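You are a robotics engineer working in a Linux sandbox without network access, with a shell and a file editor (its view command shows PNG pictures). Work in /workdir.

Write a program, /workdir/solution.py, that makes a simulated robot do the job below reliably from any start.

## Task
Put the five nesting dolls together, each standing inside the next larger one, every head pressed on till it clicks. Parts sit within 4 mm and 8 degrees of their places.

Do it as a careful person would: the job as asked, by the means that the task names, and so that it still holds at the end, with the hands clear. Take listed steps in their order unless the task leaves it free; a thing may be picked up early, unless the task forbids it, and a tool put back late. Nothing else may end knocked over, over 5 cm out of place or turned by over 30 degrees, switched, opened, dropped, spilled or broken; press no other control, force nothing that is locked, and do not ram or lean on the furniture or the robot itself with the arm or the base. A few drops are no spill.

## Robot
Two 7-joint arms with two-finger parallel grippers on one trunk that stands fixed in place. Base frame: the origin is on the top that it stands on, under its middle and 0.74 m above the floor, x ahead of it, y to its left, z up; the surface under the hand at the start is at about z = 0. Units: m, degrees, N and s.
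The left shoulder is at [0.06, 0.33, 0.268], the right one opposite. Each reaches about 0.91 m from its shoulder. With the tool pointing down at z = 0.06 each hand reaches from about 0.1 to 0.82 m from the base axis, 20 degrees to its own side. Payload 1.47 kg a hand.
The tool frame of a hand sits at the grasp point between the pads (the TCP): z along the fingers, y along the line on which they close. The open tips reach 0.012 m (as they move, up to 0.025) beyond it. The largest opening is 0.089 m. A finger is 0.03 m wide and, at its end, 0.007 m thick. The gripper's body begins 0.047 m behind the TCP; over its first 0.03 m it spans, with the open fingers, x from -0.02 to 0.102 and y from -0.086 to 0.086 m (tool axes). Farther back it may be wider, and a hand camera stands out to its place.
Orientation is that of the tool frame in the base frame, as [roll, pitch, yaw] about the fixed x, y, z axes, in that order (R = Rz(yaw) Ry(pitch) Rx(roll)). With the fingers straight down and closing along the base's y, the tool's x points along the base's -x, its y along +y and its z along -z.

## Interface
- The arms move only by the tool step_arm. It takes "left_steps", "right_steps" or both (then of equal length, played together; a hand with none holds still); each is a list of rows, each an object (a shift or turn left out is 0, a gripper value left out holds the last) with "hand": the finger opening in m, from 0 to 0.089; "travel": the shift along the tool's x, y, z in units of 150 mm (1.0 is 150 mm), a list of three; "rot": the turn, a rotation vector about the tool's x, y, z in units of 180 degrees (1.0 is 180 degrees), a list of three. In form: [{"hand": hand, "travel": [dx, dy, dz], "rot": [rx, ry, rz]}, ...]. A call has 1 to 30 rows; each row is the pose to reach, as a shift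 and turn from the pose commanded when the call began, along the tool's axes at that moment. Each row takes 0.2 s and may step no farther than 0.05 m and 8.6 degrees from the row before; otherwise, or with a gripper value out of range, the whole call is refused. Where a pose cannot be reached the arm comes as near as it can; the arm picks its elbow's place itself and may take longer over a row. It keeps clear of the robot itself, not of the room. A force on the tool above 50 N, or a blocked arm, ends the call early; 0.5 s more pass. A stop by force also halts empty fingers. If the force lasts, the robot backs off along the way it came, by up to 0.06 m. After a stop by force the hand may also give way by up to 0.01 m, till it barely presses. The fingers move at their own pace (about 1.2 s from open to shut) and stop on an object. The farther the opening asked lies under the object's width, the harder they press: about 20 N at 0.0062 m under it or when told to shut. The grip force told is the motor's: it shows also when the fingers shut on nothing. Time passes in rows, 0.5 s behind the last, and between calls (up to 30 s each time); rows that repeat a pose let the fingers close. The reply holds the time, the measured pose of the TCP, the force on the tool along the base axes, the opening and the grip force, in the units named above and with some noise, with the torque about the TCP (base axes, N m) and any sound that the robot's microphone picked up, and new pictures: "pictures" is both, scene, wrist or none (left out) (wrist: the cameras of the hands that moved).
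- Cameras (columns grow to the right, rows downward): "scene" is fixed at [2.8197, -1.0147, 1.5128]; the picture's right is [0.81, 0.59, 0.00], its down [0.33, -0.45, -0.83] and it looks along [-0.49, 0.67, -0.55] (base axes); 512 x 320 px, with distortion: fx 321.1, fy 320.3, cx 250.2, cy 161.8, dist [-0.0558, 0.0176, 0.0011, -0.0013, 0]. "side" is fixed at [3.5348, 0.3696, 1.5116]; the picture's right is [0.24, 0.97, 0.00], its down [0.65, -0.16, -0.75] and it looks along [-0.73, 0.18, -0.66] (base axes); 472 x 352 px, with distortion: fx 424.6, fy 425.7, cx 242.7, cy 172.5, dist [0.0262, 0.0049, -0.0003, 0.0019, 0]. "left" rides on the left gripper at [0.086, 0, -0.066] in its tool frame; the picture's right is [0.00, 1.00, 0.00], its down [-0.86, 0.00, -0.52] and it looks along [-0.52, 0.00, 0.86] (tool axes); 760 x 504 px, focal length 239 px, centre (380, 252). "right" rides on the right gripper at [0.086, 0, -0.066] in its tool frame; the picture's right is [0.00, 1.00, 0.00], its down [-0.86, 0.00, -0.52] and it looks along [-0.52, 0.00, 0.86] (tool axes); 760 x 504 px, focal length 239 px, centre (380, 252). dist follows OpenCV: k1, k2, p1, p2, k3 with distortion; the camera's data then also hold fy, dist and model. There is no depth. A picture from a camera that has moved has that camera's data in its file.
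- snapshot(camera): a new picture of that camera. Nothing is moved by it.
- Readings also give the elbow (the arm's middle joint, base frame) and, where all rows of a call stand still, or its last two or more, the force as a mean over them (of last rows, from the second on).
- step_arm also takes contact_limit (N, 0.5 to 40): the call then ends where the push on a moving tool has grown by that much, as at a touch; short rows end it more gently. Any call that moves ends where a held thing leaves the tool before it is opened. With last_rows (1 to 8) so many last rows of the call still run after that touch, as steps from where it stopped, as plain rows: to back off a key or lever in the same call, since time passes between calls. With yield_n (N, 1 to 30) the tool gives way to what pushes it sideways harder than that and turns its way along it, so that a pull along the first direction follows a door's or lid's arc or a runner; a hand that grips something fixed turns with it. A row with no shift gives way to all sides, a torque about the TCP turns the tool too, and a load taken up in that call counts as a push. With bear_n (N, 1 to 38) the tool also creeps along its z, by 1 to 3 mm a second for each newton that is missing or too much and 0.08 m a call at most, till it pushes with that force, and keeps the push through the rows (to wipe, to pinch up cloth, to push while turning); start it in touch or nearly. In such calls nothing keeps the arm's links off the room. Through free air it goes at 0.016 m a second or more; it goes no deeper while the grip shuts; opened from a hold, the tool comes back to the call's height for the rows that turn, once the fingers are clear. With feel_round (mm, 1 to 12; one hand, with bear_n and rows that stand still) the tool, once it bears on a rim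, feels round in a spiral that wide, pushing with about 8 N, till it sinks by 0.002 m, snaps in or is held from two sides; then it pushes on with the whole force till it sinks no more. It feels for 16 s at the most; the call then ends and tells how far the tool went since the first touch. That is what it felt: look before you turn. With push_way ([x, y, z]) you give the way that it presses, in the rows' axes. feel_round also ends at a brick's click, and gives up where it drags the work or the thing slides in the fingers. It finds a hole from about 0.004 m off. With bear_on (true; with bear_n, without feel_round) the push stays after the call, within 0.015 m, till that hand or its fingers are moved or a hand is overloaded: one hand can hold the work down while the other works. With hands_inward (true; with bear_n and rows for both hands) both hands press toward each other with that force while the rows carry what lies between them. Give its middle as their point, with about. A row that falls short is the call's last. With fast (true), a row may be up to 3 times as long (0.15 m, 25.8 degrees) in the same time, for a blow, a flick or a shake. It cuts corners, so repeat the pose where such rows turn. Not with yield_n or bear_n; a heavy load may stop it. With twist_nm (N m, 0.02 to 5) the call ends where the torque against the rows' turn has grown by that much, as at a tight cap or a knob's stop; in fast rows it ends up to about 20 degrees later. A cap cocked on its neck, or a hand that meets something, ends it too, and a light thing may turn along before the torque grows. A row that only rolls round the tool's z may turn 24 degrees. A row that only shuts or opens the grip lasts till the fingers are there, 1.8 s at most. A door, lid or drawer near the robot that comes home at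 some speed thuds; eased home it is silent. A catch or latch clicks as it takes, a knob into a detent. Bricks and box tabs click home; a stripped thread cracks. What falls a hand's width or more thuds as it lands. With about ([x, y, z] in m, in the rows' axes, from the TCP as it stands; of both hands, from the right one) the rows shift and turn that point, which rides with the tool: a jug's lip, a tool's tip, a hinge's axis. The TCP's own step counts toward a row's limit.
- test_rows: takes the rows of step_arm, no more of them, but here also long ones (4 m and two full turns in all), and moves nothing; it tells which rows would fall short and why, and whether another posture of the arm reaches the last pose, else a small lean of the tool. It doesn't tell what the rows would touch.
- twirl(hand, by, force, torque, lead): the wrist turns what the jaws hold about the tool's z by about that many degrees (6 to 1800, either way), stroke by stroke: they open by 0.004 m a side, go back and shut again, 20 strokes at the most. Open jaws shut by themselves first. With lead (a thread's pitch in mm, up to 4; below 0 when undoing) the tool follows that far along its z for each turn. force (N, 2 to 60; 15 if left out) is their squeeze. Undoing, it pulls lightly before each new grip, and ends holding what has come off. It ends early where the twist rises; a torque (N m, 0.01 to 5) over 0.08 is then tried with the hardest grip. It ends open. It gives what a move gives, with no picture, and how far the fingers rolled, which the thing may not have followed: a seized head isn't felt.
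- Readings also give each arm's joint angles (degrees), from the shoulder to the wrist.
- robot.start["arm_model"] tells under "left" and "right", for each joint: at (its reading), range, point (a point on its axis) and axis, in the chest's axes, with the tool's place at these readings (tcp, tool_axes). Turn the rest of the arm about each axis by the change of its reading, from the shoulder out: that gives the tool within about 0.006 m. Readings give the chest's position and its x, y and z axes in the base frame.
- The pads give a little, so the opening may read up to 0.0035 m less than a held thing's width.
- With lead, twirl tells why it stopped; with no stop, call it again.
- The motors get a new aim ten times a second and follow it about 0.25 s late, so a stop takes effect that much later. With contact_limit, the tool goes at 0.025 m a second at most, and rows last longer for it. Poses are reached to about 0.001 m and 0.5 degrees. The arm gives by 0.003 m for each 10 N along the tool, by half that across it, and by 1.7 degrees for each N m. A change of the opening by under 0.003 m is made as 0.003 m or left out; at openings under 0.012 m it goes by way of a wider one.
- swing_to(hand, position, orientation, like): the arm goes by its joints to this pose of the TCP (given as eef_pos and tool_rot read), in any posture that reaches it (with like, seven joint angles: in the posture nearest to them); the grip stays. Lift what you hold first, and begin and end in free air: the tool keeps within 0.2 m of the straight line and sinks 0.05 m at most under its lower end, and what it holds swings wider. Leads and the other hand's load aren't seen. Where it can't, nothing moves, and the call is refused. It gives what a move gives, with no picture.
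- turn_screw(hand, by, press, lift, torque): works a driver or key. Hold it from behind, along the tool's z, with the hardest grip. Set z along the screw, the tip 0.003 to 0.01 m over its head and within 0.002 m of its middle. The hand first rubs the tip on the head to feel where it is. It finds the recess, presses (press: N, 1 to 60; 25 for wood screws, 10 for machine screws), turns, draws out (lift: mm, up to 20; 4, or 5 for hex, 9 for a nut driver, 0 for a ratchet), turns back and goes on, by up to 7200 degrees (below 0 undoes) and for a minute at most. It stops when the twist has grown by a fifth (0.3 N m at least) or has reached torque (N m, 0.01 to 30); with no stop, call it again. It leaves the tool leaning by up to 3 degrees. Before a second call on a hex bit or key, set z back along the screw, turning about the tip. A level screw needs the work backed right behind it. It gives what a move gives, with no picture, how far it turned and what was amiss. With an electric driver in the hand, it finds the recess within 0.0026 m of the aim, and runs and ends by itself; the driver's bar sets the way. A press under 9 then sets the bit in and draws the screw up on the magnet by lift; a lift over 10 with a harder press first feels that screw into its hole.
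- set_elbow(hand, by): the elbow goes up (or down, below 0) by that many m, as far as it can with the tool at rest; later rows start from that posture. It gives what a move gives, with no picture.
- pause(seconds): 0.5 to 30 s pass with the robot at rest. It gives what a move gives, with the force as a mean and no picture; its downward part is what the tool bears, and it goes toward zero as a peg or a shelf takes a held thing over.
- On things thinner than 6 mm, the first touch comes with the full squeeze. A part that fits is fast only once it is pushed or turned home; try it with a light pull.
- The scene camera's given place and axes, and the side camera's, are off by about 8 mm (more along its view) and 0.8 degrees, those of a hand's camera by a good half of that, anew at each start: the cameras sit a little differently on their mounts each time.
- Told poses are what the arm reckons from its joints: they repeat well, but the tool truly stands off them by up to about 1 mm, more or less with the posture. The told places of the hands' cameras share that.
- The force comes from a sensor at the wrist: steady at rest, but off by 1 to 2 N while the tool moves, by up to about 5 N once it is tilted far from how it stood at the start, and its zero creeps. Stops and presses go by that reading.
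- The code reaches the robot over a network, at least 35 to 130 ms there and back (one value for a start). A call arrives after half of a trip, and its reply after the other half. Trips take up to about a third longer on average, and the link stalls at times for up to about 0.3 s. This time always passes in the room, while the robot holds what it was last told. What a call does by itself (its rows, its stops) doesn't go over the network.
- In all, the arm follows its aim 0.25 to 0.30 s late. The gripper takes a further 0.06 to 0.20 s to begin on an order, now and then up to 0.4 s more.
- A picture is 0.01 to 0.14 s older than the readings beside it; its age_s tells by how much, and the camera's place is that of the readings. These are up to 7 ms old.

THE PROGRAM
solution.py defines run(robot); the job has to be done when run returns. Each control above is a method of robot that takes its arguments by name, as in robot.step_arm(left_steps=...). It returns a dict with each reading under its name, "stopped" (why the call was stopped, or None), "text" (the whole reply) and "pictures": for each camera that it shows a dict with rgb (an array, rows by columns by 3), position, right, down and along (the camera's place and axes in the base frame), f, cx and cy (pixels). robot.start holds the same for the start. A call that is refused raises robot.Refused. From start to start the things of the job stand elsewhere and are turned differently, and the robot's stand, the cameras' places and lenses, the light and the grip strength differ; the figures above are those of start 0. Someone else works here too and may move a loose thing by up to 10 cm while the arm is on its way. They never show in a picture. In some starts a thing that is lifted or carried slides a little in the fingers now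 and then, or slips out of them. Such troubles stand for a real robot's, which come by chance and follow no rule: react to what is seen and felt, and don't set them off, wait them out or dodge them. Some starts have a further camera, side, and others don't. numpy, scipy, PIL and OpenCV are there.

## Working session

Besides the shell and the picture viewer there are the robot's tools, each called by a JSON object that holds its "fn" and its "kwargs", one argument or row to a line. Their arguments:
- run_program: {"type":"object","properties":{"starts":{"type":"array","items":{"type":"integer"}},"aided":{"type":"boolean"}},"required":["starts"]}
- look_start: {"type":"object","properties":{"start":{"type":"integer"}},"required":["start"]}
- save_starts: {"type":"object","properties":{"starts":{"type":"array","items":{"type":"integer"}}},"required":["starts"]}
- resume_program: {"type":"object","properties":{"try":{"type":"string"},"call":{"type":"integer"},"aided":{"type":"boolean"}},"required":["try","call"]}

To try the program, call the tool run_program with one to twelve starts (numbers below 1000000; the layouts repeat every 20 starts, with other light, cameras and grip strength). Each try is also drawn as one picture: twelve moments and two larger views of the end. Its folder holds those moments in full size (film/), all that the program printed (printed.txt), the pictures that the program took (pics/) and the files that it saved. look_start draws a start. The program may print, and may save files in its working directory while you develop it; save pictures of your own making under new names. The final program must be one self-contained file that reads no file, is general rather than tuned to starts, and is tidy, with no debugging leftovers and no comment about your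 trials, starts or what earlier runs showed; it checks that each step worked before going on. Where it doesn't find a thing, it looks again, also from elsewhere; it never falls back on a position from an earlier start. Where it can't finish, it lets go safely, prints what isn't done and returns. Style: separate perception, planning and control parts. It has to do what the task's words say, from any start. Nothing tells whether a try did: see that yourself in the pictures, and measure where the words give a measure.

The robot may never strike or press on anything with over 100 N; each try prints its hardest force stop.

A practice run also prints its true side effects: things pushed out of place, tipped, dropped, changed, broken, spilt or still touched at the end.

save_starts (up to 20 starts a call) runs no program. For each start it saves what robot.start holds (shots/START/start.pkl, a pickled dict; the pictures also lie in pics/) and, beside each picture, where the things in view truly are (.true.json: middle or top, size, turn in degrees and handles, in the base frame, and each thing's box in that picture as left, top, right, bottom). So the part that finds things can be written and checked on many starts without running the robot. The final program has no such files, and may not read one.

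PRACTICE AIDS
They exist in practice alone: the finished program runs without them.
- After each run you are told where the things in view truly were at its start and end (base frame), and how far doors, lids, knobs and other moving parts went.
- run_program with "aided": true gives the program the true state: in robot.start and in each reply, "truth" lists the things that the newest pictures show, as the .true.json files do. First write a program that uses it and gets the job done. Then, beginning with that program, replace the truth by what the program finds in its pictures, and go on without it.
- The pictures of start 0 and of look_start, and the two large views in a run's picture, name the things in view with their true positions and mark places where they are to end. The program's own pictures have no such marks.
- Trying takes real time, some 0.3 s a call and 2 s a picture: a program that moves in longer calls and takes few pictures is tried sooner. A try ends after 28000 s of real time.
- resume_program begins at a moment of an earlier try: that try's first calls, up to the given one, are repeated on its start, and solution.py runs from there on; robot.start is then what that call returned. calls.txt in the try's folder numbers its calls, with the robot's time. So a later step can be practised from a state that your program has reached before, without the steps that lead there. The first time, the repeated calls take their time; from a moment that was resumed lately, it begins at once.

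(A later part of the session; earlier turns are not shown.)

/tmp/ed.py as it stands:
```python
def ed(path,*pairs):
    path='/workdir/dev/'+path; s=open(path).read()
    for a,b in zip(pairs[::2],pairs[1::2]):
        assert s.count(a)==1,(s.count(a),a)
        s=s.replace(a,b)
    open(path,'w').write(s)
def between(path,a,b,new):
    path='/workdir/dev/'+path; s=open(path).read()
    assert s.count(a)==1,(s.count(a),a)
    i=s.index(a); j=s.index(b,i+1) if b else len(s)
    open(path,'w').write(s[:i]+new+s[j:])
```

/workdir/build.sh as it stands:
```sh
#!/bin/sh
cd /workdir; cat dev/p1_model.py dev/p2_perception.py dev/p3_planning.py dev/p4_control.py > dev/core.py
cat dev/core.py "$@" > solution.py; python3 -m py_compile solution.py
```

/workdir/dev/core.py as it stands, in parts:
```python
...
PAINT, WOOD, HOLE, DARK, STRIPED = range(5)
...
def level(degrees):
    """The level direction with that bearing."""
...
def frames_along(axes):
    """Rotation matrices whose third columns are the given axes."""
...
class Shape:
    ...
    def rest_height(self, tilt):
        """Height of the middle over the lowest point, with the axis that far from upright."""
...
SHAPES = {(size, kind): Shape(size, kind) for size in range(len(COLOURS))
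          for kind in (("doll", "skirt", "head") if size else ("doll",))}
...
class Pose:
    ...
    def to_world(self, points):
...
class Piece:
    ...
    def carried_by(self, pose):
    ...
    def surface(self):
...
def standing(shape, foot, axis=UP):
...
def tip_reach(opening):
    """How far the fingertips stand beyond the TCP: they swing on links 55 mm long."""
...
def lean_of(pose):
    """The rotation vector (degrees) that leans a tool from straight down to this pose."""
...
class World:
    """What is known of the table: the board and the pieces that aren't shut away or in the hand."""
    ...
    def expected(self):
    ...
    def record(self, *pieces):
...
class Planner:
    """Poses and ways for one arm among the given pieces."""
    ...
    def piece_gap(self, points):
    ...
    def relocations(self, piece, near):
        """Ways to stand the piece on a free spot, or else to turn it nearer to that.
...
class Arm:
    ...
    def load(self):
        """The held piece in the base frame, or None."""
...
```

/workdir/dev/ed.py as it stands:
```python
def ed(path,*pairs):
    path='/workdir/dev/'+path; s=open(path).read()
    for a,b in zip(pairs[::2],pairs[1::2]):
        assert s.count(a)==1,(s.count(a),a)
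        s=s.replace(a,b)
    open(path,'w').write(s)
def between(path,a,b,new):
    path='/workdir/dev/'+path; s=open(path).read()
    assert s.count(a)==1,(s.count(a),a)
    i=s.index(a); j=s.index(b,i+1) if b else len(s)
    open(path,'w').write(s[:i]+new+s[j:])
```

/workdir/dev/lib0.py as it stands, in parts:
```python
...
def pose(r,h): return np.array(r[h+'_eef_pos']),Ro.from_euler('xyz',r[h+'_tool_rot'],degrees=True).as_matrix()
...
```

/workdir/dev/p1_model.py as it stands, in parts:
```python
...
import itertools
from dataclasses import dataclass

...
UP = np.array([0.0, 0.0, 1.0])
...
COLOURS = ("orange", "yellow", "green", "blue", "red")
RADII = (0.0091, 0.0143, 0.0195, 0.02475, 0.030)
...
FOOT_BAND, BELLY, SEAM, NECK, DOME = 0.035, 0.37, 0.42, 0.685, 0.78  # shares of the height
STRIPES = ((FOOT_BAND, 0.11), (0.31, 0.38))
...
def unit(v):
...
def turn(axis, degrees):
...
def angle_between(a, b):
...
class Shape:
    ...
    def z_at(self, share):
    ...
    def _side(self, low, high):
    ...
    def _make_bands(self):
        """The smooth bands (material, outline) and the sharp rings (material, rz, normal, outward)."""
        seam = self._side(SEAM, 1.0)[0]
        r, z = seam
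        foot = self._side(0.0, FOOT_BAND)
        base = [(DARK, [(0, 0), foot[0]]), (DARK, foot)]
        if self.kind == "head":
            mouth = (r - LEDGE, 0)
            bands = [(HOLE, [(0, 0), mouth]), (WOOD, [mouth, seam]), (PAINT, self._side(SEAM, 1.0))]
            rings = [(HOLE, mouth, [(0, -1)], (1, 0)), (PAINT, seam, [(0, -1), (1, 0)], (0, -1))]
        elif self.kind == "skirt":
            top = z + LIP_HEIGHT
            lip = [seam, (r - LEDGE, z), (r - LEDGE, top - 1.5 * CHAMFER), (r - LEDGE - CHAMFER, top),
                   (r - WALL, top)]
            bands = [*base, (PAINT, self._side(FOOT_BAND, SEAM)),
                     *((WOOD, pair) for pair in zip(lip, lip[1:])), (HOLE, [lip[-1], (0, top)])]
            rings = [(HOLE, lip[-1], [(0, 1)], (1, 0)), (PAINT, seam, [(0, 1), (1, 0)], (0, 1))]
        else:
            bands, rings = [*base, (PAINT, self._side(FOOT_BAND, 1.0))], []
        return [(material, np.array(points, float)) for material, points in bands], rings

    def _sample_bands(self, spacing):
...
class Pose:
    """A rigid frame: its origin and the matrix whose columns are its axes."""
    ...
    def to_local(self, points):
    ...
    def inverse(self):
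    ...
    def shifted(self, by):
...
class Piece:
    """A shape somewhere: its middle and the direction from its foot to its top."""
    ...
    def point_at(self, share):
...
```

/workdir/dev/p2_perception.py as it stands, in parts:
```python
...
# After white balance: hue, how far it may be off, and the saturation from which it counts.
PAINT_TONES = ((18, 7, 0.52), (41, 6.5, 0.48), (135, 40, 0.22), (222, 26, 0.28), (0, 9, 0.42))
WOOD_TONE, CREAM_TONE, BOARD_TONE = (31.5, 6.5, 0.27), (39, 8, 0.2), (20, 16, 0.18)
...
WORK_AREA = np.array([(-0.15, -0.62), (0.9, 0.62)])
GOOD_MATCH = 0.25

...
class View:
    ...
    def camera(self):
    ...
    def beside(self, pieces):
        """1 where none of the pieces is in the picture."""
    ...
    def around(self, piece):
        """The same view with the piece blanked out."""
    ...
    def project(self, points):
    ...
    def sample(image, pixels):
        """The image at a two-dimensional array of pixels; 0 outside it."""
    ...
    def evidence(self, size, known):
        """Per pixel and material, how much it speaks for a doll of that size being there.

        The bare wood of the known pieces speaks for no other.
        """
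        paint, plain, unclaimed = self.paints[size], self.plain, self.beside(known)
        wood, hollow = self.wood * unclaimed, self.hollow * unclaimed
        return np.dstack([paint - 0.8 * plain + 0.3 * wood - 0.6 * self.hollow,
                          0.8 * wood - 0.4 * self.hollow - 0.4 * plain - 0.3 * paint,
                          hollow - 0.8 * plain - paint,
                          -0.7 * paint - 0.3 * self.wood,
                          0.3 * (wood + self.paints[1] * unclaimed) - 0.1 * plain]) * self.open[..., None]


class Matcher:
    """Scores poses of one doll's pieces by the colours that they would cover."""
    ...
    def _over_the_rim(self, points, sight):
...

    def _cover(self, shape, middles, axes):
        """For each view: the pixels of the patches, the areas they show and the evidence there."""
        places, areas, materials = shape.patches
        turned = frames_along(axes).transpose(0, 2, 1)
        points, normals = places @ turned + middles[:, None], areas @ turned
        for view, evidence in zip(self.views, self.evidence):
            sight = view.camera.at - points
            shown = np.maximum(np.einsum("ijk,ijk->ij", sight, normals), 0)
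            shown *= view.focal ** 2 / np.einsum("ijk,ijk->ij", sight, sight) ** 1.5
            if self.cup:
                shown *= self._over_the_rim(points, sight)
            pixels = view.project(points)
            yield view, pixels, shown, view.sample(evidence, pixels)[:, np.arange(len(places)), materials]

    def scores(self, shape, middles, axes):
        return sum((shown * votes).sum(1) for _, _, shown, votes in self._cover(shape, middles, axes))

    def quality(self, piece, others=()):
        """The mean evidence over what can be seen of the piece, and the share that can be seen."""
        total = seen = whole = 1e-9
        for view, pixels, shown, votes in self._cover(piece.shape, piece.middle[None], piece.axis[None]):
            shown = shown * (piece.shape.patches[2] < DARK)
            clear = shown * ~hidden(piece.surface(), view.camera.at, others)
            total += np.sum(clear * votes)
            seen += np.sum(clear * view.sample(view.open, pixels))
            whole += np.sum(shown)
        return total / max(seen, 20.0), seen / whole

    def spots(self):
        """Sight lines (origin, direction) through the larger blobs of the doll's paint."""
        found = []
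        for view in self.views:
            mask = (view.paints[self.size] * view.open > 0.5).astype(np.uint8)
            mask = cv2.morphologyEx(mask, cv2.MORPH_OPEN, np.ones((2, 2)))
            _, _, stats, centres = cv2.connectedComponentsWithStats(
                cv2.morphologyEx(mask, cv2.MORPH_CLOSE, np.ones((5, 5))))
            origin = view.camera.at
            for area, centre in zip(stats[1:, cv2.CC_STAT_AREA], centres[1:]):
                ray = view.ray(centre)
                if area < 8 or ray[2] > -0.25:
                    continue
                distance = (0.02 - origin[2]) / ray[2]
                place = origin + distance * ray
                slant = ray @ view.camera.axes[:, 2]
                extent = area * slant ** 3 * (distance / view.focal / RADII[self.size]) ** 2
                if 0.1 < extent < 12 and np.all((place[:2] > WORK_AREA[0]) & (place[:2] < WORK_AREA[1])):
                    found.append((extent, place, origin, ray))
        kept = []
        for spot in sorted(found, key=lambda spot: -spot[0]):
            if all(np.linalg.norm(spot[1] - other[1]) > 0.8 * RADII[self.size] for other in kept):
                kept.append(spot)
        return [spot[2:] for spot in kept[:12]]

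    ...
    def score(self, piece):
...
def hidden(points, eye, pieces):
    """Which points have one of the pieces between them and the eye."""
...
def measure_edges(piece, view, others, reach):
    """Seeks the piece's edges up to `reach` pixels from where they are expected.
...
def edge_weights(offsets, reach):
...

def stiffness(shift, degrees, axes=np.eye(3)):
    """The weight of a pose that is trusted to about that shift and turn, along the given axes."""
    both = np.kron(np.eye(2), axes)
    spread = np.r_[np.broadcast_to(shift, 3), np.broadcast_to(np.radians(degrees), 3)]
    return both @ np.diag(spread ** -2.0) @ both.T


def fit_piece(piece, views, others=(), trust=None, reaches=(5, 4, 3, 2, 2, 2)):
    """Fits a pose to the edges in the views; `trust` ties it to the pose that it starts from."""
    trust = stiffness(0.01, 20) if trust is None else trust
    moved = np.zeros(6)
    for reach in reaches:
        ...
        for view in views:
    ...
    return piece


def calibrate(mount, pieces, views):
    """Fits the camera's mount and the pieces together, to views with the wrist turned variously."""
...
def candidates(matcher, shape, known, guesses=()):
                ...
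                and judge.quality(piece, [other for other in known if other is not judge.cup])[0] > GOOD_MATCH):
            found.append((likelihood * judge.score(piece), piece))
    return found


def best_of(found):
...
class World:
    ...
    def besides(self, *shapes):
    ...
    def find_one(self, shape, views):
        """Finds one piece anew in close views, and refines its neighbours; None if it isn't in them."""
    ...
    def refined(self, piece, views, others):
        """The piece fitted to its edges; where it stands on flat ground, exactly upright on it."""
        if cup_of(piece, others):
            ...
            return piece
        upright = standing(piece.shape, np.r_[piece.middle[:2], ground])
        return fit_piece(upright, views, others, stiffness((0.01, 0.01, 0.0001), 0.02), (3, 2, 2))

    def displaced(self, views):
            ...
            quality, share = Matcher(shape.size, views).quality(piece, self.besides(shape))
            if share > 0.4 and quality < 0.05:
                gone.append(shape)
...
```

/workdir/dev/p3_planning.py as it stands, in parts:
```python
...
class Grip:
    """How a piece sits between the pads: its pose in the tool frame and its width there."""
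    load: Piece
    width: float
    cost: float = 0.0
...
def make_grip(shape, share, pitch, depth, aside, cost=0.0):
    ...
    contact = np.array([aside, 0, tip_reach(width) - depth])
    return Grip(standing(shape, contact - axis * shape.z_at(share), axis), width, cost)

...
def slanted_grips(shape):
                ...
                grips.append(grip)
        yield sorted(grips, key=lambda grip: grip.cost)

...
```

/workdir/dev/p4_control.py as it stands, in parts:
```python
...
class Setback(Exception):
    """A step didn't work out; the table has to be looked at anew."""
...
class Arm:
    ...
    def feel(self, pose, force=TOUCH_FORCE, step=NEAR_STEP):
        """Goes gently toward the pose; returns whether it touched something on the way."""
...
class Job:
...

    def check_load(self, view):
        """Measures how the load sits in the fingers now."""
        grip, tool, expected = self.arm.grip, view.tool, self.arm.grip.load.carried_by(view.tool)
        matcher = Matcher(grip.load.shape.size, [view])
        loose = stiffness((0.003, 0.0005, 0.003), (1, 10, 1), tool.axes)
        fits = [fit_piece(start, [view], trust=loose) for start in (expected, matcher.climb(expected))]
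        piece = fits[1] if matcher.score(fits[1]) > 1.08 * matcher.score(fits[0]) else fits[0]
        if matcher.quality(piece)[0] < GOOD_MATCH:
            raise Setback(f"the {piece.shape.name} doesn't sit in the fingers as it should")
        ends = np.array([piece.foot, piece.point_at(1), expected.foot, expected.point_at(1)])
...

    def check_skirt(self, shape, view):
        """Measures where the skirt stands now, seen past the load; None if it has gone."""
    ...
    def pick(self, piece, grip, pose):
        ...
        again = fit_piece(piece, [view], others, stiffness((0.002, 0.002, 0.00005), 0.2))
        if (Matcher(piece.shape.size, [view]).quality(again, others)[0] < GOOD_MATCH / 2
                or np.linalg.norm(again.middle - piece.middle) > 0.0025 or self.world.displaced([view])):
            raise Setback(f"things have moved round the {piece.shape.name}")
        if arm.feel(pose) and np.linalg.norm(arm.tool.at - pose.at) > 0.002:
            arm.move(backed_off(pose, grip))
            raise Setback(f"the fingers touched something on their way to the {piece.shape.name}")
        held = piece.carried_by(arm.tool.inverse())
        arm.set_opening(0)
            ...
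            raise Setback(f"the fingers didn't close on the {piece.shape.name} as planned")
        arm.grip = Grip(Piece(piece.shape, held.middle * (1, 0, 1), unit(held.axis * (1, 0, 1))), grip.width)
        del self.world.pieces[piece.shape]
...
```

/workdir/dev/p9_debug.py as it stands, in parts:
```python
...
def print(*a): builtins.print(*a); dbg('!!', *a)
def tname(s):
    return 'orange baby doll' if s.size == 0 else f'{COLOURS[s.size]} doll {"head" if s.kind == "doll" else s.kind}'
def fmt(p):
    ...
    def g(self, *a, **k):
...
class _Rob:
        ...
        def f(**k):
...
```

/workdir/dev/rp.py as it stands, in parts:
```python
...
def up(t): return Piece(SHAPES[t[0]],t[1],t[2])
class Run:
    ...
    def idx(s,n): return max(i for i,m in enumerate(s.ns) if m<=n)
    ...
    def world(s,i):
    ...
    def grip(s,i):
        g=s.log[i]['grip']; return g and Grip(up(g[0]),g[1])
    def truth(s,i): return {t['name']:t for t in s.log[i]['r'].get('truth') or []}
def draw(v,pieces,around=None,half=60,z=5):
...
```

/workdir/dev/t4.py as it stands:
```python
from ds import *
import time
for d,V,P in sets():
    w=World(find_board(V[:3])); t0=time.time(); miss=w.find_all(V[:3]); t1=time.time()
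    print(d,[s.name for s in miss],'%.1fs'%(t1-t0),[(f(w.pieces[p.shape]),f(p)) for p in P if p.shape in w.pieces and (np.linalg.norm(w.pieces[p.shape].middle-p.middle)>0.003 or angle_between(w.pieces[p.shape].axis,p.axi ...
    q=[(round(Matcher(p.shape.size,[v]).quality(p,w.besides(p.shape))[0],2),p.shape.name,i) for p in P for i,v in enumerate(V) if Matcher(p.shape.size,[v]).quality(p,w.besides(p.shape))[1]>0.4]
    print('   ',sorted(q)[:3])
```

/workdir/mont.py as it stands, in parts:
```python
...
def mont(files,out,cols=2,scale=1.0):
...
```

View /workdir/v/a.png

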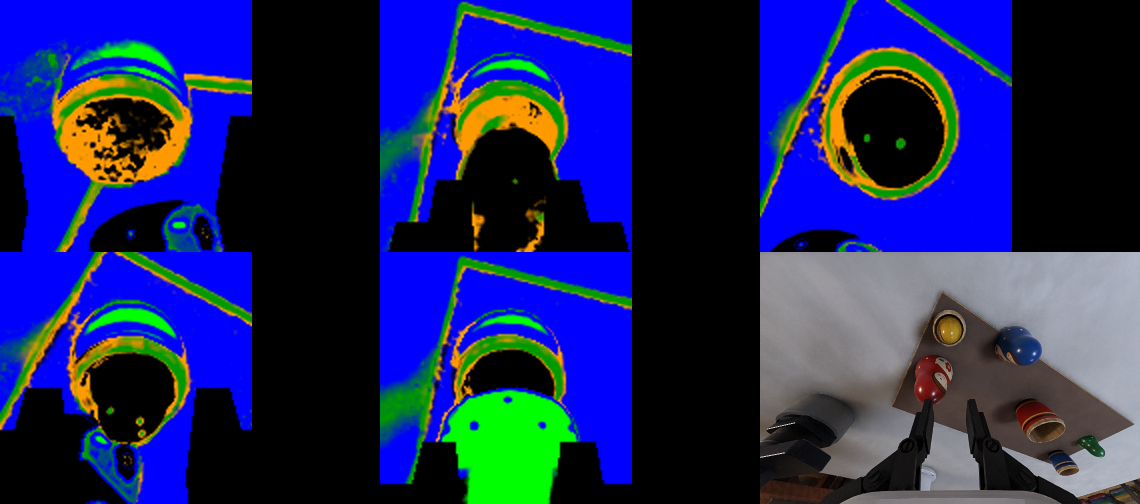

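```bash
cd /workdir && cat > /tmp/e.py <<'EOF'
from ed import *
ed('p2_perception.py','(135, 40, 0.22)','(122, 52, 0.2)')
between('p2_perception.py','    def _cover(','    def spots(','''    def _cover(self, shape, middles, axes):
        """For each view: the pixels of the patches, the areas they show and the evidence there."""
        places, areas, materials = shape.patches
        turned = frames_along(axes).transpose(0, 2, 1)
        points, normals = places @ turned + middles[:, None], areas @ turned
        for view, evidence in zip(self.views, self.evidence):
            sight = view.camera.at - points
            shown = np.maximum(np.einsum("ijk,ijk->ij", sight, normals), 0)
            shown *= view.focal ** 2 / np.einsum("ijk,ijk->ij", sight, sight) ** 1.5
            if self.cup:
                shown *= self._over_the_rim(points, sight)
            pixels = view.project(points)
            yield view, pixels, shown, view.sample(evidence, pixels)[:, np.arange(len(places)), materials]

    def scores(self, shape, middles, axes):
        return sum((shown * votes).sum(1) for _, _, shown, votes in self._cover(shape, middles, axes))

    def quality(self, piece, others=()):
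        """The share of the piece's paint and wood that shows as such where in sight, and the share in sight."""
        total = seen = whole = 1e-9
        materials = piece.shape.patches[2]
        for view, pixels, shown, _ in self._cover(piece.shape, piece.middle[None], piece.axis[None]):
            shown = shown * (materials <= WOOD)
            clear = shown * ~hidden(piece.surface(), view.camera.at, others) * view.sample(view.open, pixels)
            total += np.sum(clear * np.where(materials == PAINT, view.sample(view.paints[self.size], pixels),
                                             view.sample(view.wood, pixels)))
            seen += np.sum(clear)
            whole += np.sum(shown)
        return total / max(seen, 20.0), seen / whole

''')
ed('p2_perception.py','GOOD_MATCH = 0.25','GOOD_MATCH, POOR_MATCH = 0.36, 0.18',
'if share > 0.4 and quality < 0.05:','if share > 0.4 and quality < POOR_MATCH:',
'''        The bare wood of the known pieces speaks for no other.
        """
        paint, plain, unclaimed = self.paints[size], self.plain, self.beside(known)
''','''        The bare wood of the known skirts speaks for no other.
        """
        paint, plain = self.paints[size], self.plain
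        unclaimed = self.beside(piece for piece in known if piece.shape.kind == "skirt")
''')
EOF
./py /tmp/e.py && ./build.sh dev/p9_debug.py && ./py dev/t4.py | cut -c1-300; cat > dev/t5.py <<'EOF'
from rp import *
# quality of recorded pieces over a run; and false finds when the real one is blanked
R=Run(sys.argv[1]); step=int(sys.argv[2]); q=[]
for i in range(9,min(len(R.log),130),step):
    v=R.view(i); w=R.world(i); g=R.grip(i)
    if g: v=v.around(g.load.carried_by(v.tool))
    for p in w.besides():
        a,b=Matcher(p.shape.size,[v]).quality(p,w.besides(p.shape))
        if b>0.4: q.append((round(float(a),2),p.shape.name,R.ns[i]))
print(len(q),sorted(q)[:10])
EOF
./py dev/t5.py 009_start13 1
```

```text
runs/006_start0 [] 3.1s [('orange doll[321.6  84.4  19.6] t12.0', 'orange doll[322.5  83.6  22. ] t2.9')]
    [(np.float64(0.6), 'blue skirt', 2), (np.float64(0.66), 'blue skirt', 0), (np.float64(0.66), 'red skirt', 6)]
runs/006_start14 [] 3.4s []
    [(np.float64(0.61), 'blue skirt', 6), (np.float64(0.63), 'orange doll', 3), (np.float64(0.64), 'green head', 7)]
runs/006_start15 [] 4.1s []
    [(np.float64(0.61), 'red head', 3), (np.float64(0.63), 'blue skirt', 0), (np.float64(0.63), 'red skirt', 6)]
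runs/006_start19 [] 3.4s []
    [(np.float64(0.58), 'blue head', 5), (np.float64(0.63), 'red head', 1), (np.float64(0.68), 'blue skirt', 0)]
runs/006_start7 [] 3.9s [('yellow head[441.7 -35.6  18.1] t15.6', 'yellow head[438.7 -32.7  23.6] t3.6')]
    [(np.float64(0.53), 'blue head', 8), (np.float64(0.54), 'blue head', 2), (np.float64(0.56), 'blue head', 4)]
runs/006_start9 [] 3.2s [('green head[ 201.9 -167.9   24. ] t13.0', 'green head[ 207.9 -167.4   16.7] t111.6')]
    [(np.float64(0.43), 'green head', 5), (np.float64(0.54), 'green head', 4), (np.float64(0.54), 'green head', 6)]
008 [] 3.8s []
    [(np.float64(0.58), 'red head', 0), (np.float64(0.6), 'red head', 6), (np.float64(0.61), 'red head', 9)]
565 [(0.38, 'red head', 70), (0.45, 'red head', 93), (0.48, 'red head', 165), (0.49, 'red head', 145), (0.51, 'green skirt', 128), (0.53, 'red head', 90), (0.54, 'red head', 155), (0.55, 'red head', 203), (0.56, 'red head', 55), (0.56, 'red head', 58)]
```

```bash
cd /workdir && cat > /tmp/e.py <<'EOF'
from ed import *
ed('p1_model.py','from dataclasses import dataclass','from dataclasses import dataclass, replace',
'''        return [(material, np.array(points, float)) for material, points in bands], rings
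''','''        if self.kind != "head":
            hem = self._side(STRIPES[0][1] if self.size > 1 else FOOT_BAND, 1.0)[0]  # where the paint begins
            rings.append((PAINT, hem, [(0.95, -0.3)], (0, -1)))
        return [(material, np.array(points, float)) for material, points in bands], rings
''')
between('p2_perception.py','def stiffness(','def fit_piece','''def stiffness(shift, degrees, axes=np.eye(3), lever=np.zeros(3)):
    """The weight that ties a pose: a shift or turn of that much counts as one edge point a pixel off.

    Both are along the given axes; the shift is that of the point at `lever` from the middle.
    """
    spread = np.r_[np.broadcast_to(shift, 3), np.broadcast_to(np.radians(degrees), 3)]
    rows = np.block([[axes.T, np.cross(lever, axes.T)], [np.zeros((3, 3)), axes.T]]) / spread[:, None]
    return rows.T @ rows


''')
ed('p2_perception.py','''def calibrate(mount''','''def fit_load(load, share, view):
    """Finds a held piece again: it may have slid down between the pads, or swung about them.

    The load is given and returned in the tool frame; it is held at that share of its height.
    """
    tool, pivot = view.tool, load.point_at(share)
    down = unit(tool.axes[2] * (-1, 0, -1))
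    trust = stiffness(0.0001 + 0.0002 * np.abs(down), (0.2, 0.5, 0.2), tool.axes, tool.axes @ (pivot - load.middle))
    matcher, fits = Matcher(load.shape.size, [view]), []
    for slide, swing in itertools.product(np.arange(7) * 0.003, (0, -10, 10, -22, 22)):
        swung = turn((0, 1, 0), swing)
        start = load.carried_by(Pose(pivot + slide * down - swung @ pivot, swung))
        piece = fit_piece(start.carried_by(tool), [view], trust=trust, reaches=(4, 3, 2, 2))
        support = np.sum(edge_weights(measure_edges(piece, view, (), 2)[2], 2)) * matcher.quality(piece)[0]
        fits.append((support * (1 - abs(swing) / 100) * (1 if slide == 0 else 0.92), piece))
    return best_of(fits).carried_by(tool.inverse())


def calibrate(mount''',
'''            found.append((likelihood * judge.score(piece), piece))
    return found
''','''            found.append((likelihood * judge.score(piece), piece))
    return [(score, piece) for score, piece in found if score > 0]
''')
ed('p3_planning.py',
'''    """How a piece sits between the pads: its pose in the tool frame and its width there."""
    load: Piece
''','''    """How a piece sits between the pads: its pose in the tool frame, where it is held and its width there."""
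    load: Piece
    share: float
''',
'shape.z_at(share), axis), width, cost)','shape.z_at(share), axis), share, width, cost)',
'''        yield sorted(grips, key=lambda grip: grip.cost)''','''        if grips:
            yield sorted(grips, key=lambda grip: grip.cost)''')
between('p4_control.py','    def check_load(','    def check_skirt','''    def check_load(self, view):
        """Measures how the load sits in the fingers now."""
        arm, shape = self.arm, self.arm.grip.load.shape
        load = fit_load(arm.grip.load, arm.grip.share, view)
        if Matcher(shape.size, [view]).quality(load.carried_by(view.tool))[0] < GOOD_MATCH:
            raise Setback(f"the {shape.name} doesn't sit in the fingers as it should")
        arm.grip = replace(arm.grip, load=load)

''')
ed('p4_control.py','< GOOD_MATCH / 2','< POOR_MATCH',
'''        if arm.feel(pose) and np.linalg''','''        pose = pose.shifted(again.middle - piece.middle)
        if arm.feel(pose) and np.linalg''',
'held = piece.carried_by(arm.tool.inverse())','held = again.carried_by(arm.tool.inverse())',
'arm.grip = Grip(Piece(piece.shape, held.middle * (1, 0, 1), unit(held.axis * (1, 0, 1))), grip.width)',
'arm.grip = replace(grip, load=Piece(piece.shape, held.middle * (1, 0, 1), unit(held.axis * (1, 0, 1))))')
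ed('rp.py',"Grip(up(g[0]),g[1])","Grip(up(g[0]),BELLY if g[1]>1.8*RADII[g[0][0][0]] else DOME,g[1])")
EOF
./py /tmp/e.py && ./build.sh dev/p9_debug.py && cat > dev/t6.py <<'EOF'
from rp import *
import time
R=Run(sys.argv[1]); g=None
for i in range(len(R.log)):
    g0=R.grip(i)
    if not g0: g=None; continue
    g=g or g0; v=R.view(i); s=g.load.shape
    t=R.truth(i).get('orange baby doll' if s.size==0 else f'{COLOURS[s.size]} doll {"head" if s.kind=="doll" else s.kind}')
    mid=lambda p: p.point_at(.71) if s.kind=='doll' and s.size else p.middle
    t0=time.time(); l=fit_load(g.load,g.share,v); p=l.carried_by(v.tool)
    print(R.ns[i],s.name,'moved',(mid(l)-mid(g.load))*1e3,'p%.0f t%.0f'%(angle_between(l.axis,-UP),p.tilt),t and ('err(tool)',(mid(l)-v.tool.to_local(np.array(t['centre'])))*1e3,t['tilt']),'q%.2f'%Matcher(s.size,[v]).quality(p)[0],'%.1fs'%(time.time()-t0))
    g=replace(g,load=l)
EOF
./py dev/t6.py 009_start13
```

```text
55 orange doll moved [ 0.1 -0.   0.5] p0 t1 ('err(tool)', array([-1.2,  0.2,  0.4]), 1) q0.97 0.2s
58 orange doll moved [ 0.1 -0.   0.2] p1 t4 ('err(tool)', array([-1.3,  0.5,  0.6]), 5) q0.96 0.2s
60 orange doll moved [ 0.1 -0.   0. ] p1 t4 ('err(tool)', array([-0.7,  0. ,  0.2]), 5) q0.96 0.2s
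90 yellow head moved [ 0.6 -0.   0.4] p10 t10 ('err(tool)', array([-0.5,  0.6,  0.3]), 0) q0.97 0.2s
93 yellow head moved [-0.  -0.   0.1] p10 t10 ('err(tool)', array([-0.4,  0.5,  0.2]), 0) q0.97 0.2s
121 green skirt moved [-0.1  0.   6.4] p1 t0 ('err(tool)', array([ 4.8,  0.5, -5.9]), 0) q0.83 0.3s
152 yellow doll moved [-0.5  0.   9.1] p10 t10 ('err(tool)', array([-0.8,  0.2,  8.9]), 1) q0.92 0.2s
155 yellow doll moved [ 0.  -0.   0.2] p10 t3 ('err(tool)', array([-1.1,  0.7,  9.3]), 7) q0.93 0.2s
216 green head moved [ 0.1 -0.   0.7] p0 t1 ('err(tool)', array([-0.9,  0.8,  0.9]), 0) q0.90 0.2s
219 green head moved [ 0.1 -0.   0.2] p1 t0 ('err(tool)', array([-0.7,  0.2,  0.1]), 0) q0.81 0.2s
222 green head moved [ 0.1 -0.   0.1] p1 t1 ('err(tool)', array([-1.4, -0. ,  0.8]), 0) q0.81 0.2s
225 green head moved [ 0.   0.  -0.1] p1 t1 ('err(tool)', array([-0.7, -0.4,  1. ]), 0) q0.97 0.2s
229 green head moved [-0. -0. -0.] p1 t1 ('err(tool)', array([-1.1,  0.2,  0.1]), 0) q0.96 0.2s
233 green head moved [ 0.  0. -0.] p1 t1 ('err(tool)', array([-0.4,  0.1,  1.1]), 0) q0.98 0.2s
```

```bash
cd /workdir && cat >> dev/rp.py <<'EOF'
def drawe(v,p,half=50,z=5,others=(),reach=2):
    im=draw(v,[p],p.middle,half,z); c=v.project(p.middle).astype(int); x0=int(np.clip(c[0]-half,0,760-2*half)); y0=int(np.clip(c[1]-half,0,504-2*half))
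    pts,ac,off=measure_edges(p,v,others,reach)
    q=v.project(pts); q=q+unit(v.project(pts+1e-7*ac)-q)*off[:,None]
    for u in q: cv2.circle(im,tuple(((u-(x0,y0)+0.5)*z).astype(int).tolist()),2,(255,255,0),-1)
    cv2.putText(im,'%.0f'%edge_weights(off,2).sum(),(5,20),0,.7,(255,255,255),2)
    return im
EOF
cat > /tmp/a.py <<'EOF'
from rp import *
R=Run('009_start13'); a=[];b=[]
for n in (90,121,152):
    i=R.idx(n); v=R.view(i); g=R.grip(i)
    a.append(drawe(v,g.load.carried_by(v.tool),58,4)); b.append(drawe(v,fit_load(g.load,g.share,v).carried_by(v.tool),58,4))
mont(a+b,'/workdir/v/a.png',3)
EOF
./py /tmp/a.py
```

```text
(no output)
```

View /workdir/v/a.png

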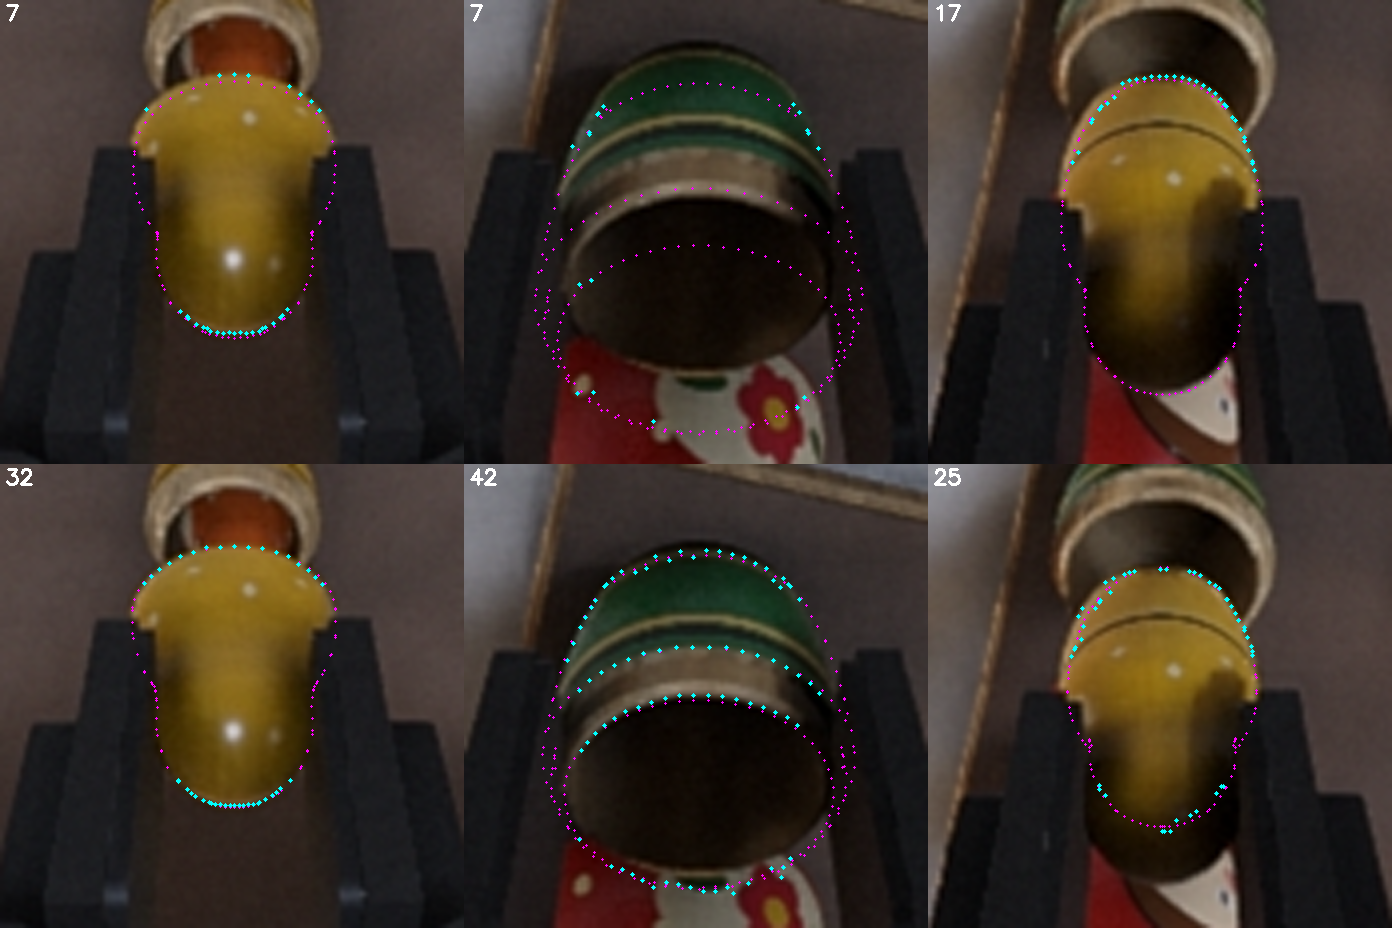

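```bash
cd /workdir && cat > /tmp/e.py <<'EOF'
from ed import *
between('p2_perception.py','def fit_load(','def calibrate(','''def fit_load(load, share, view):
    """Finds a held piece again: it may have slid down between the pads, or swung about them.

    The load is given and returned in the tool frame; it is held at that share of its height.
    One that hangs straight by its dome has no cause to swing.
    """
    tool, pivot = view.tool, load.point_at(share)
    down = unit(tool.axes[2] * (-1, 0, -1))
    hangs = share == DOME and angle_between(load.axis, -UP) < 10
    slides = np.arange(0, 0.15 * load.shape.full_height if hangs else 0.016, 0.003)
    trust = stiffness((0.0001 if hangs else 0.001) + 0.0003 * np.abs(down), (0.2, 0.1 if hangs else 1, 0.2),
                      tool.axes, tool.axes @ (pivot - load.middle))
    matcher, fits = Matcher(load.shape.size, [view]), []
    for slide, swing in itertools.product(slides, (0,) if hangs else (0, -10, 10, -22, 22, -35, 35)):
        swung = turn((0, 1, 0), swing)
        start = load.carried_by(Pose(pivot + slide * down - swung @ pivot, swung))
        piece = fit_piece(start.carried_by(tool), [view], trust=trust, reaches=(4, 3, 3, 2, 2))
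        support = np.sum(edge_weights(measure_edges(piece, view, (), 3)[2], 3)) * matcher.quality(piece)[0]
        fits.append(((support + 1) * (1 - abs(swing) / 100) * (1 - 15 * slide), piece))
    return best_of(fits).carried_by(tool.inverse())


''')
ed('p2_perception.py','''        upright = standing(piece.shape, np.r_[piece.middle[:2], ground])
        return fit_piece(upright, views, others, stiffness((0.01, 0.01, 0.0001), 0.02), (3, 2, 2))''',
'''        upright = standing(piece.shape, np.r_[piece.middle[:2], ground])
        return fit_piece(upright, views, others, stiffness((0.01, 0.01, 0.001), 0.02), (4, 3, 2, 2))''',
'exactly upright on it','exactly upright')
EOF
./py /tmp/e.py && ./build.sh dev/p9_debug.py && cat > /tmp/a.py <<'EOF'
from rp import *
R=Run('009_start13')
for sh,a,b,c,d in (((0,'doll'),40,43,49,55),((1,'head'),75,78,84,90),((2,'skirt'),105,108,115,121),((1,'doll'),136,139,145,152),((2,'head'),200,203,209,216)):
    w=R.world(R.idx(a)); p=w.find_one(SHAPES[sh],[R.view(R.idx(a)),R.view(R.idx(b))])
    v=R.view(R.idx(c)); again=fit_piece(p,[v],w.besides(p.shape),stiffness((0.002, 0.002, 0.00005), 0.2))
    old=R.world(R.idx(c)).pieces[p.shape]; g=R.grip(R.idx(d))
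    l=Piece(p.shape,(g.load.middle+(again.middle-old.middle)@v.tool.axes)*(1,0,1),g.load.axis)
    m=fit_load(l,g.share,R.view(R.idx(d)))
    print(f(p),'again',(again.middle-p.middle)@v.tool.axes*1e3,'load',(m.middle-l.middle)*1e3,'%.1f'%angle_between(m.axis,l.axis))
EOF
./py /tmp/a.py
```

```text
orange doll[ 475.5 -143.9   21.1] t0.0 again [-0.1  0.3 -0. ] load [ 0.  -0.   0.3] 0.0
yellow head[ 440.  -207.9   21.4] t0.0 again [ 0.4 -0.2 -0. ] load [ 0.  -0.   0.4] 0.0
green skirt[285.1 149.2  20.3] t15.5 again [-0.2 -0.1  0. ] load [-1.5  0.1  9.9] 1.1
yellow doll[ 548.5 -161.7   32. ] t0.0 again [ 0.2 -0.1 -0. ] load [ 0.  -0.   0.4] 0.0
green head[ 551.7 -251.8   26.6] t0.0 again [0.5 0.4 0. ] load [ 0.  -0.   0.5] 0.0
```

```bash
cd /workdir && cat tr.py | head -20; cat > dev/t7.py <<'EOF'
from rp import *
from tr import truth
import time,collections
SH=[np.array([.06,.33,.268]),np.array([.06,-.33,.268])]
def tname(s): return 'orange baby doll' if s.size==0 else f'{COLOURS[s.size]} doll {s.kind}'
def layout(s):
    T=truth(s); b=T['brown work board']; w=World(Pose(np.r_[b['centre'][:2],.007],turn(UP,b['yaw'])))
    for sh in w.expected():
        if tname(sh) in T: w.record(Piece(sh,np.array(T[tname(sh)]['centre']),UP))
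    return w, SH[1] if 90<b['yaw']%180 else SH[0]
if __name__=='__main__':
  rng=np.random.default_rng(1)
  for key,sh in SHAPES.items():
    res=collections.Counter(); t0=time.time()
    for k in range(8):
        w,sd=layout(int(rng.integers(20)))
        others=[p for p in w.besides(sh) if p.shape.size>=sh.size+(sh.kind=='doll')]
        pl=Planner(sd,SH,w.board,others)
        while True:
            at=w.board.to_world(np.r_[rng.uniform(-1,1,2)*(.22,.08),0]); tilt=sh.lying_tilt if k<7 else 180 if sh.kind=='skirt' else sh.lying_tilt
            p=Piece(sh,at+UP*sh.rest_height(tilt),turn(level(rng.uniform(0,360)),tilt)@UP)
            if pl.piece_gap(p.surface())>0.002: break
        for g,poses,places in pl.relocations(p,p.middle):
            if poses and places:
                c=g.load.point_at(g.share)
                res[(tilt,'p%.0f d%.0f a%.0f'%(np.degrees(np.arctan2(g.load.axis[0],-g.load.axis[2])),(tip_reach(g.width)-c[2])*1e3,c[0]*1e3),int(np.linalg.norm(lean_of(poses[0][1]))),int(places[0][2].tilt))]+=1; break
        else: res['none']+=1
    print(sh.name,'%.1fs'%((time.time()-t0)/8),dict(res))
EOF
./py dev/t7.py
```

```text
import json,glob,pickle
def truth(s):
    d={}
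    for f in glob.glob(f'shots/{s}/pics/*.true.json'):
        for t in json.load(open(f))['things']: d[t['name']]=t
    return d
if __name__=='__main__':
  import sys
  for s in range(int(sys.argv[1]),int(sys.argv[2])):
    st=pickle.load(open(f'shots/{s}/start.pkl','rb'))
    print(s,st['left_eef_pos'],st['right_eef_pos'],st['pictures']['left']['f'],st['pictures']['right']['f'],st['pictures']['left']['rgb'].shape,st['chest position'],st['arm_model']['left']['point'][0])
    for n,t in sorted(truth(s).items(),key=lambda x:(x[1]['size'][0],x[0])): print('   ',n.replace('doll ',''),*t['centre'],'|',*t['size'][1:],'|',int(t['yaw']),t['tilt'] or '')
orange doll 0.9s {(106, 'p-110 d5 a5', 3, 106): 2, (106, 'p-110 d5 a0', 3, 106): 1, (106, 'p90 d5 a5', 16, 105): 1, (106, 'p110 d5 a5', 3, 106): 1, (106, 'p110 d8 a-10', 3, 106): 1, (106, 'p110 d5 a0', 3, 106): 1, (106, 'p110 d5 a0', 3, 105): 1}
yellow doll 1.0s {(106, 'p110 d12 a0', 3, 105): 1, (106, 'p-90 d8 a5', 15, 106): 1, (106, 'p-110 d12 a0', 3, 106): 3, (106, 'p110 d5 a0', 14, 105): 1, (106, 'p110 d5 a10', 14, 105): 1, (106, 'p-110 d12 a0', 4, 106): 1}
yellow skirt 0.9s {(84, 'p80 d5 a10', 15, 84): 1, (84, 'p50 d5 a0', 33, 0): 1, (84, 'p-80 d12 a0', 3, 84): 1, (84, 'p50 d5 a0', 34, 0): 2, (84, 'p90 d12 a5', 5, 84): 1, (84, 'p80 d12 a5', 3, 84): 1, 'none': 1}
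yellow head 0.3s {'none': 3, (106, 'p110 d8 a-10', 3, 105): 2, (106, 'p-110 d5 a10', 3, 106): 1, (106, 'p110 d8 a-10', 4, 105): 1, (106, 'p110 d8 a-10', 4, 106): 1}
green doll 0.9s {(104, 'p-110 d12 a0', 5, 104): 1, (104, 'p110 d12 a0', 5, 104): 4, 'none': 1, (104, 'p110 d4 a9', 15, 104): 1, (104, 'p110 d12 a0', 6, 104): 1}
green skirt 0.7s {(84, 'p50 d12 a5', 34, 0): 1, (84, 'p-40 d12 a-5', 43, 0): 1, (84, 'p-90 d5 a-9', 16, 84): 1, (84, 'p50 d12 a5', 33, 0): 1, (84, 'p90 d12 a5', 5, 84): 1, (84, 'p50 d12 a0', 33, 0): 1, (84, 'p-90 d8 a-5', 16, 84): 1, 'none': 1}
green head 0.7s {(106, 'p-110 d12 a5', 3, 106): 3, (106, 'p110 d12 a-5', 3, 105): 3, (106, 'p-110 d5 a5', 14, 106): 1, (106, 'p110 d5 a-10', 14, 105): 1}
blue doll 0.3s {(104, 'p110 d12 a0', 5, 104): 1, (104, 'p-50 d12 a5', 54, 0): 1, (104, 'p-50 d12 a-5', 55, 0): 1, (104, 'p-50 d12 a0', 54, 0): 1, (104, 'p-50 d12 a0', 53, 0): 2, (104, 'p50 d5 a9', 54, 0): 1, (104, 'p50 d5 a9', 53, 0): 1}
blue skirt 0.4s {(84, 'p-50 d12 a5', 34, 0): 1, (84, 'p-40 d12 a0', 44, 0): 1, (84, 'p-50 d12 a0', 34, 0): 1, 'none': 1, (84, 'p50 d12 a5', 36, 0): 2, (84, 'p-50 d12 a-5', 36, 0): 1, (180, 'p-130 d5 a-9', 50, 84): 1}
blue head 0.3s {(104, 'p-50 d8 a-5', 54, 0): 3, (104, 'p130 d4 a-5', 29, 104): 1, (104, 'p110 d8 a-5', 15, 104): 1, (104, 'p-50 d6 a0', 54, 0): 1, (104, 'p-50 d6 a0', 53, 0): 1, (104, 'p-50 d8 a-5', 53, 0): 1}
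red doll 0.3s {(102, 'p50 d8 a10', 52, 0): 2, (102, 'p50 d8 a10', 51, 0): 2, (102, 'p-50 d12 a0', 52, 0): 1, (102, 'p-50 d12 a0', 51, 0): 1, (102, 'p50 d12 a5', 51, 0): 1, (102, 'p-110 d12 a0', 16, 102): 1}
red skirt 0.3s {(80, 'p40 d12 a0', 40, 0): 3, (80, 'p40 d12 a0', 39, 0): 2, (80, 'p-40 d12 a0', 39, 0): 1, (80, 'p40 d12 a0', 41, 0): 1, (180, 'p-130 d6 a-5', 50, 80): 1}
red head 0.2s {(104, 'p-50 d12 a-5', 54, 0): 2, (104, 'p-50 d12 a0', 53, 0): 2, (104, 'p-50 d5 a-5', 55, 0): 2, (104, 'p-50 d5 a0', 54, 0): 1, (104, 'p-50 d12 a0', 54, 0): 1}
```

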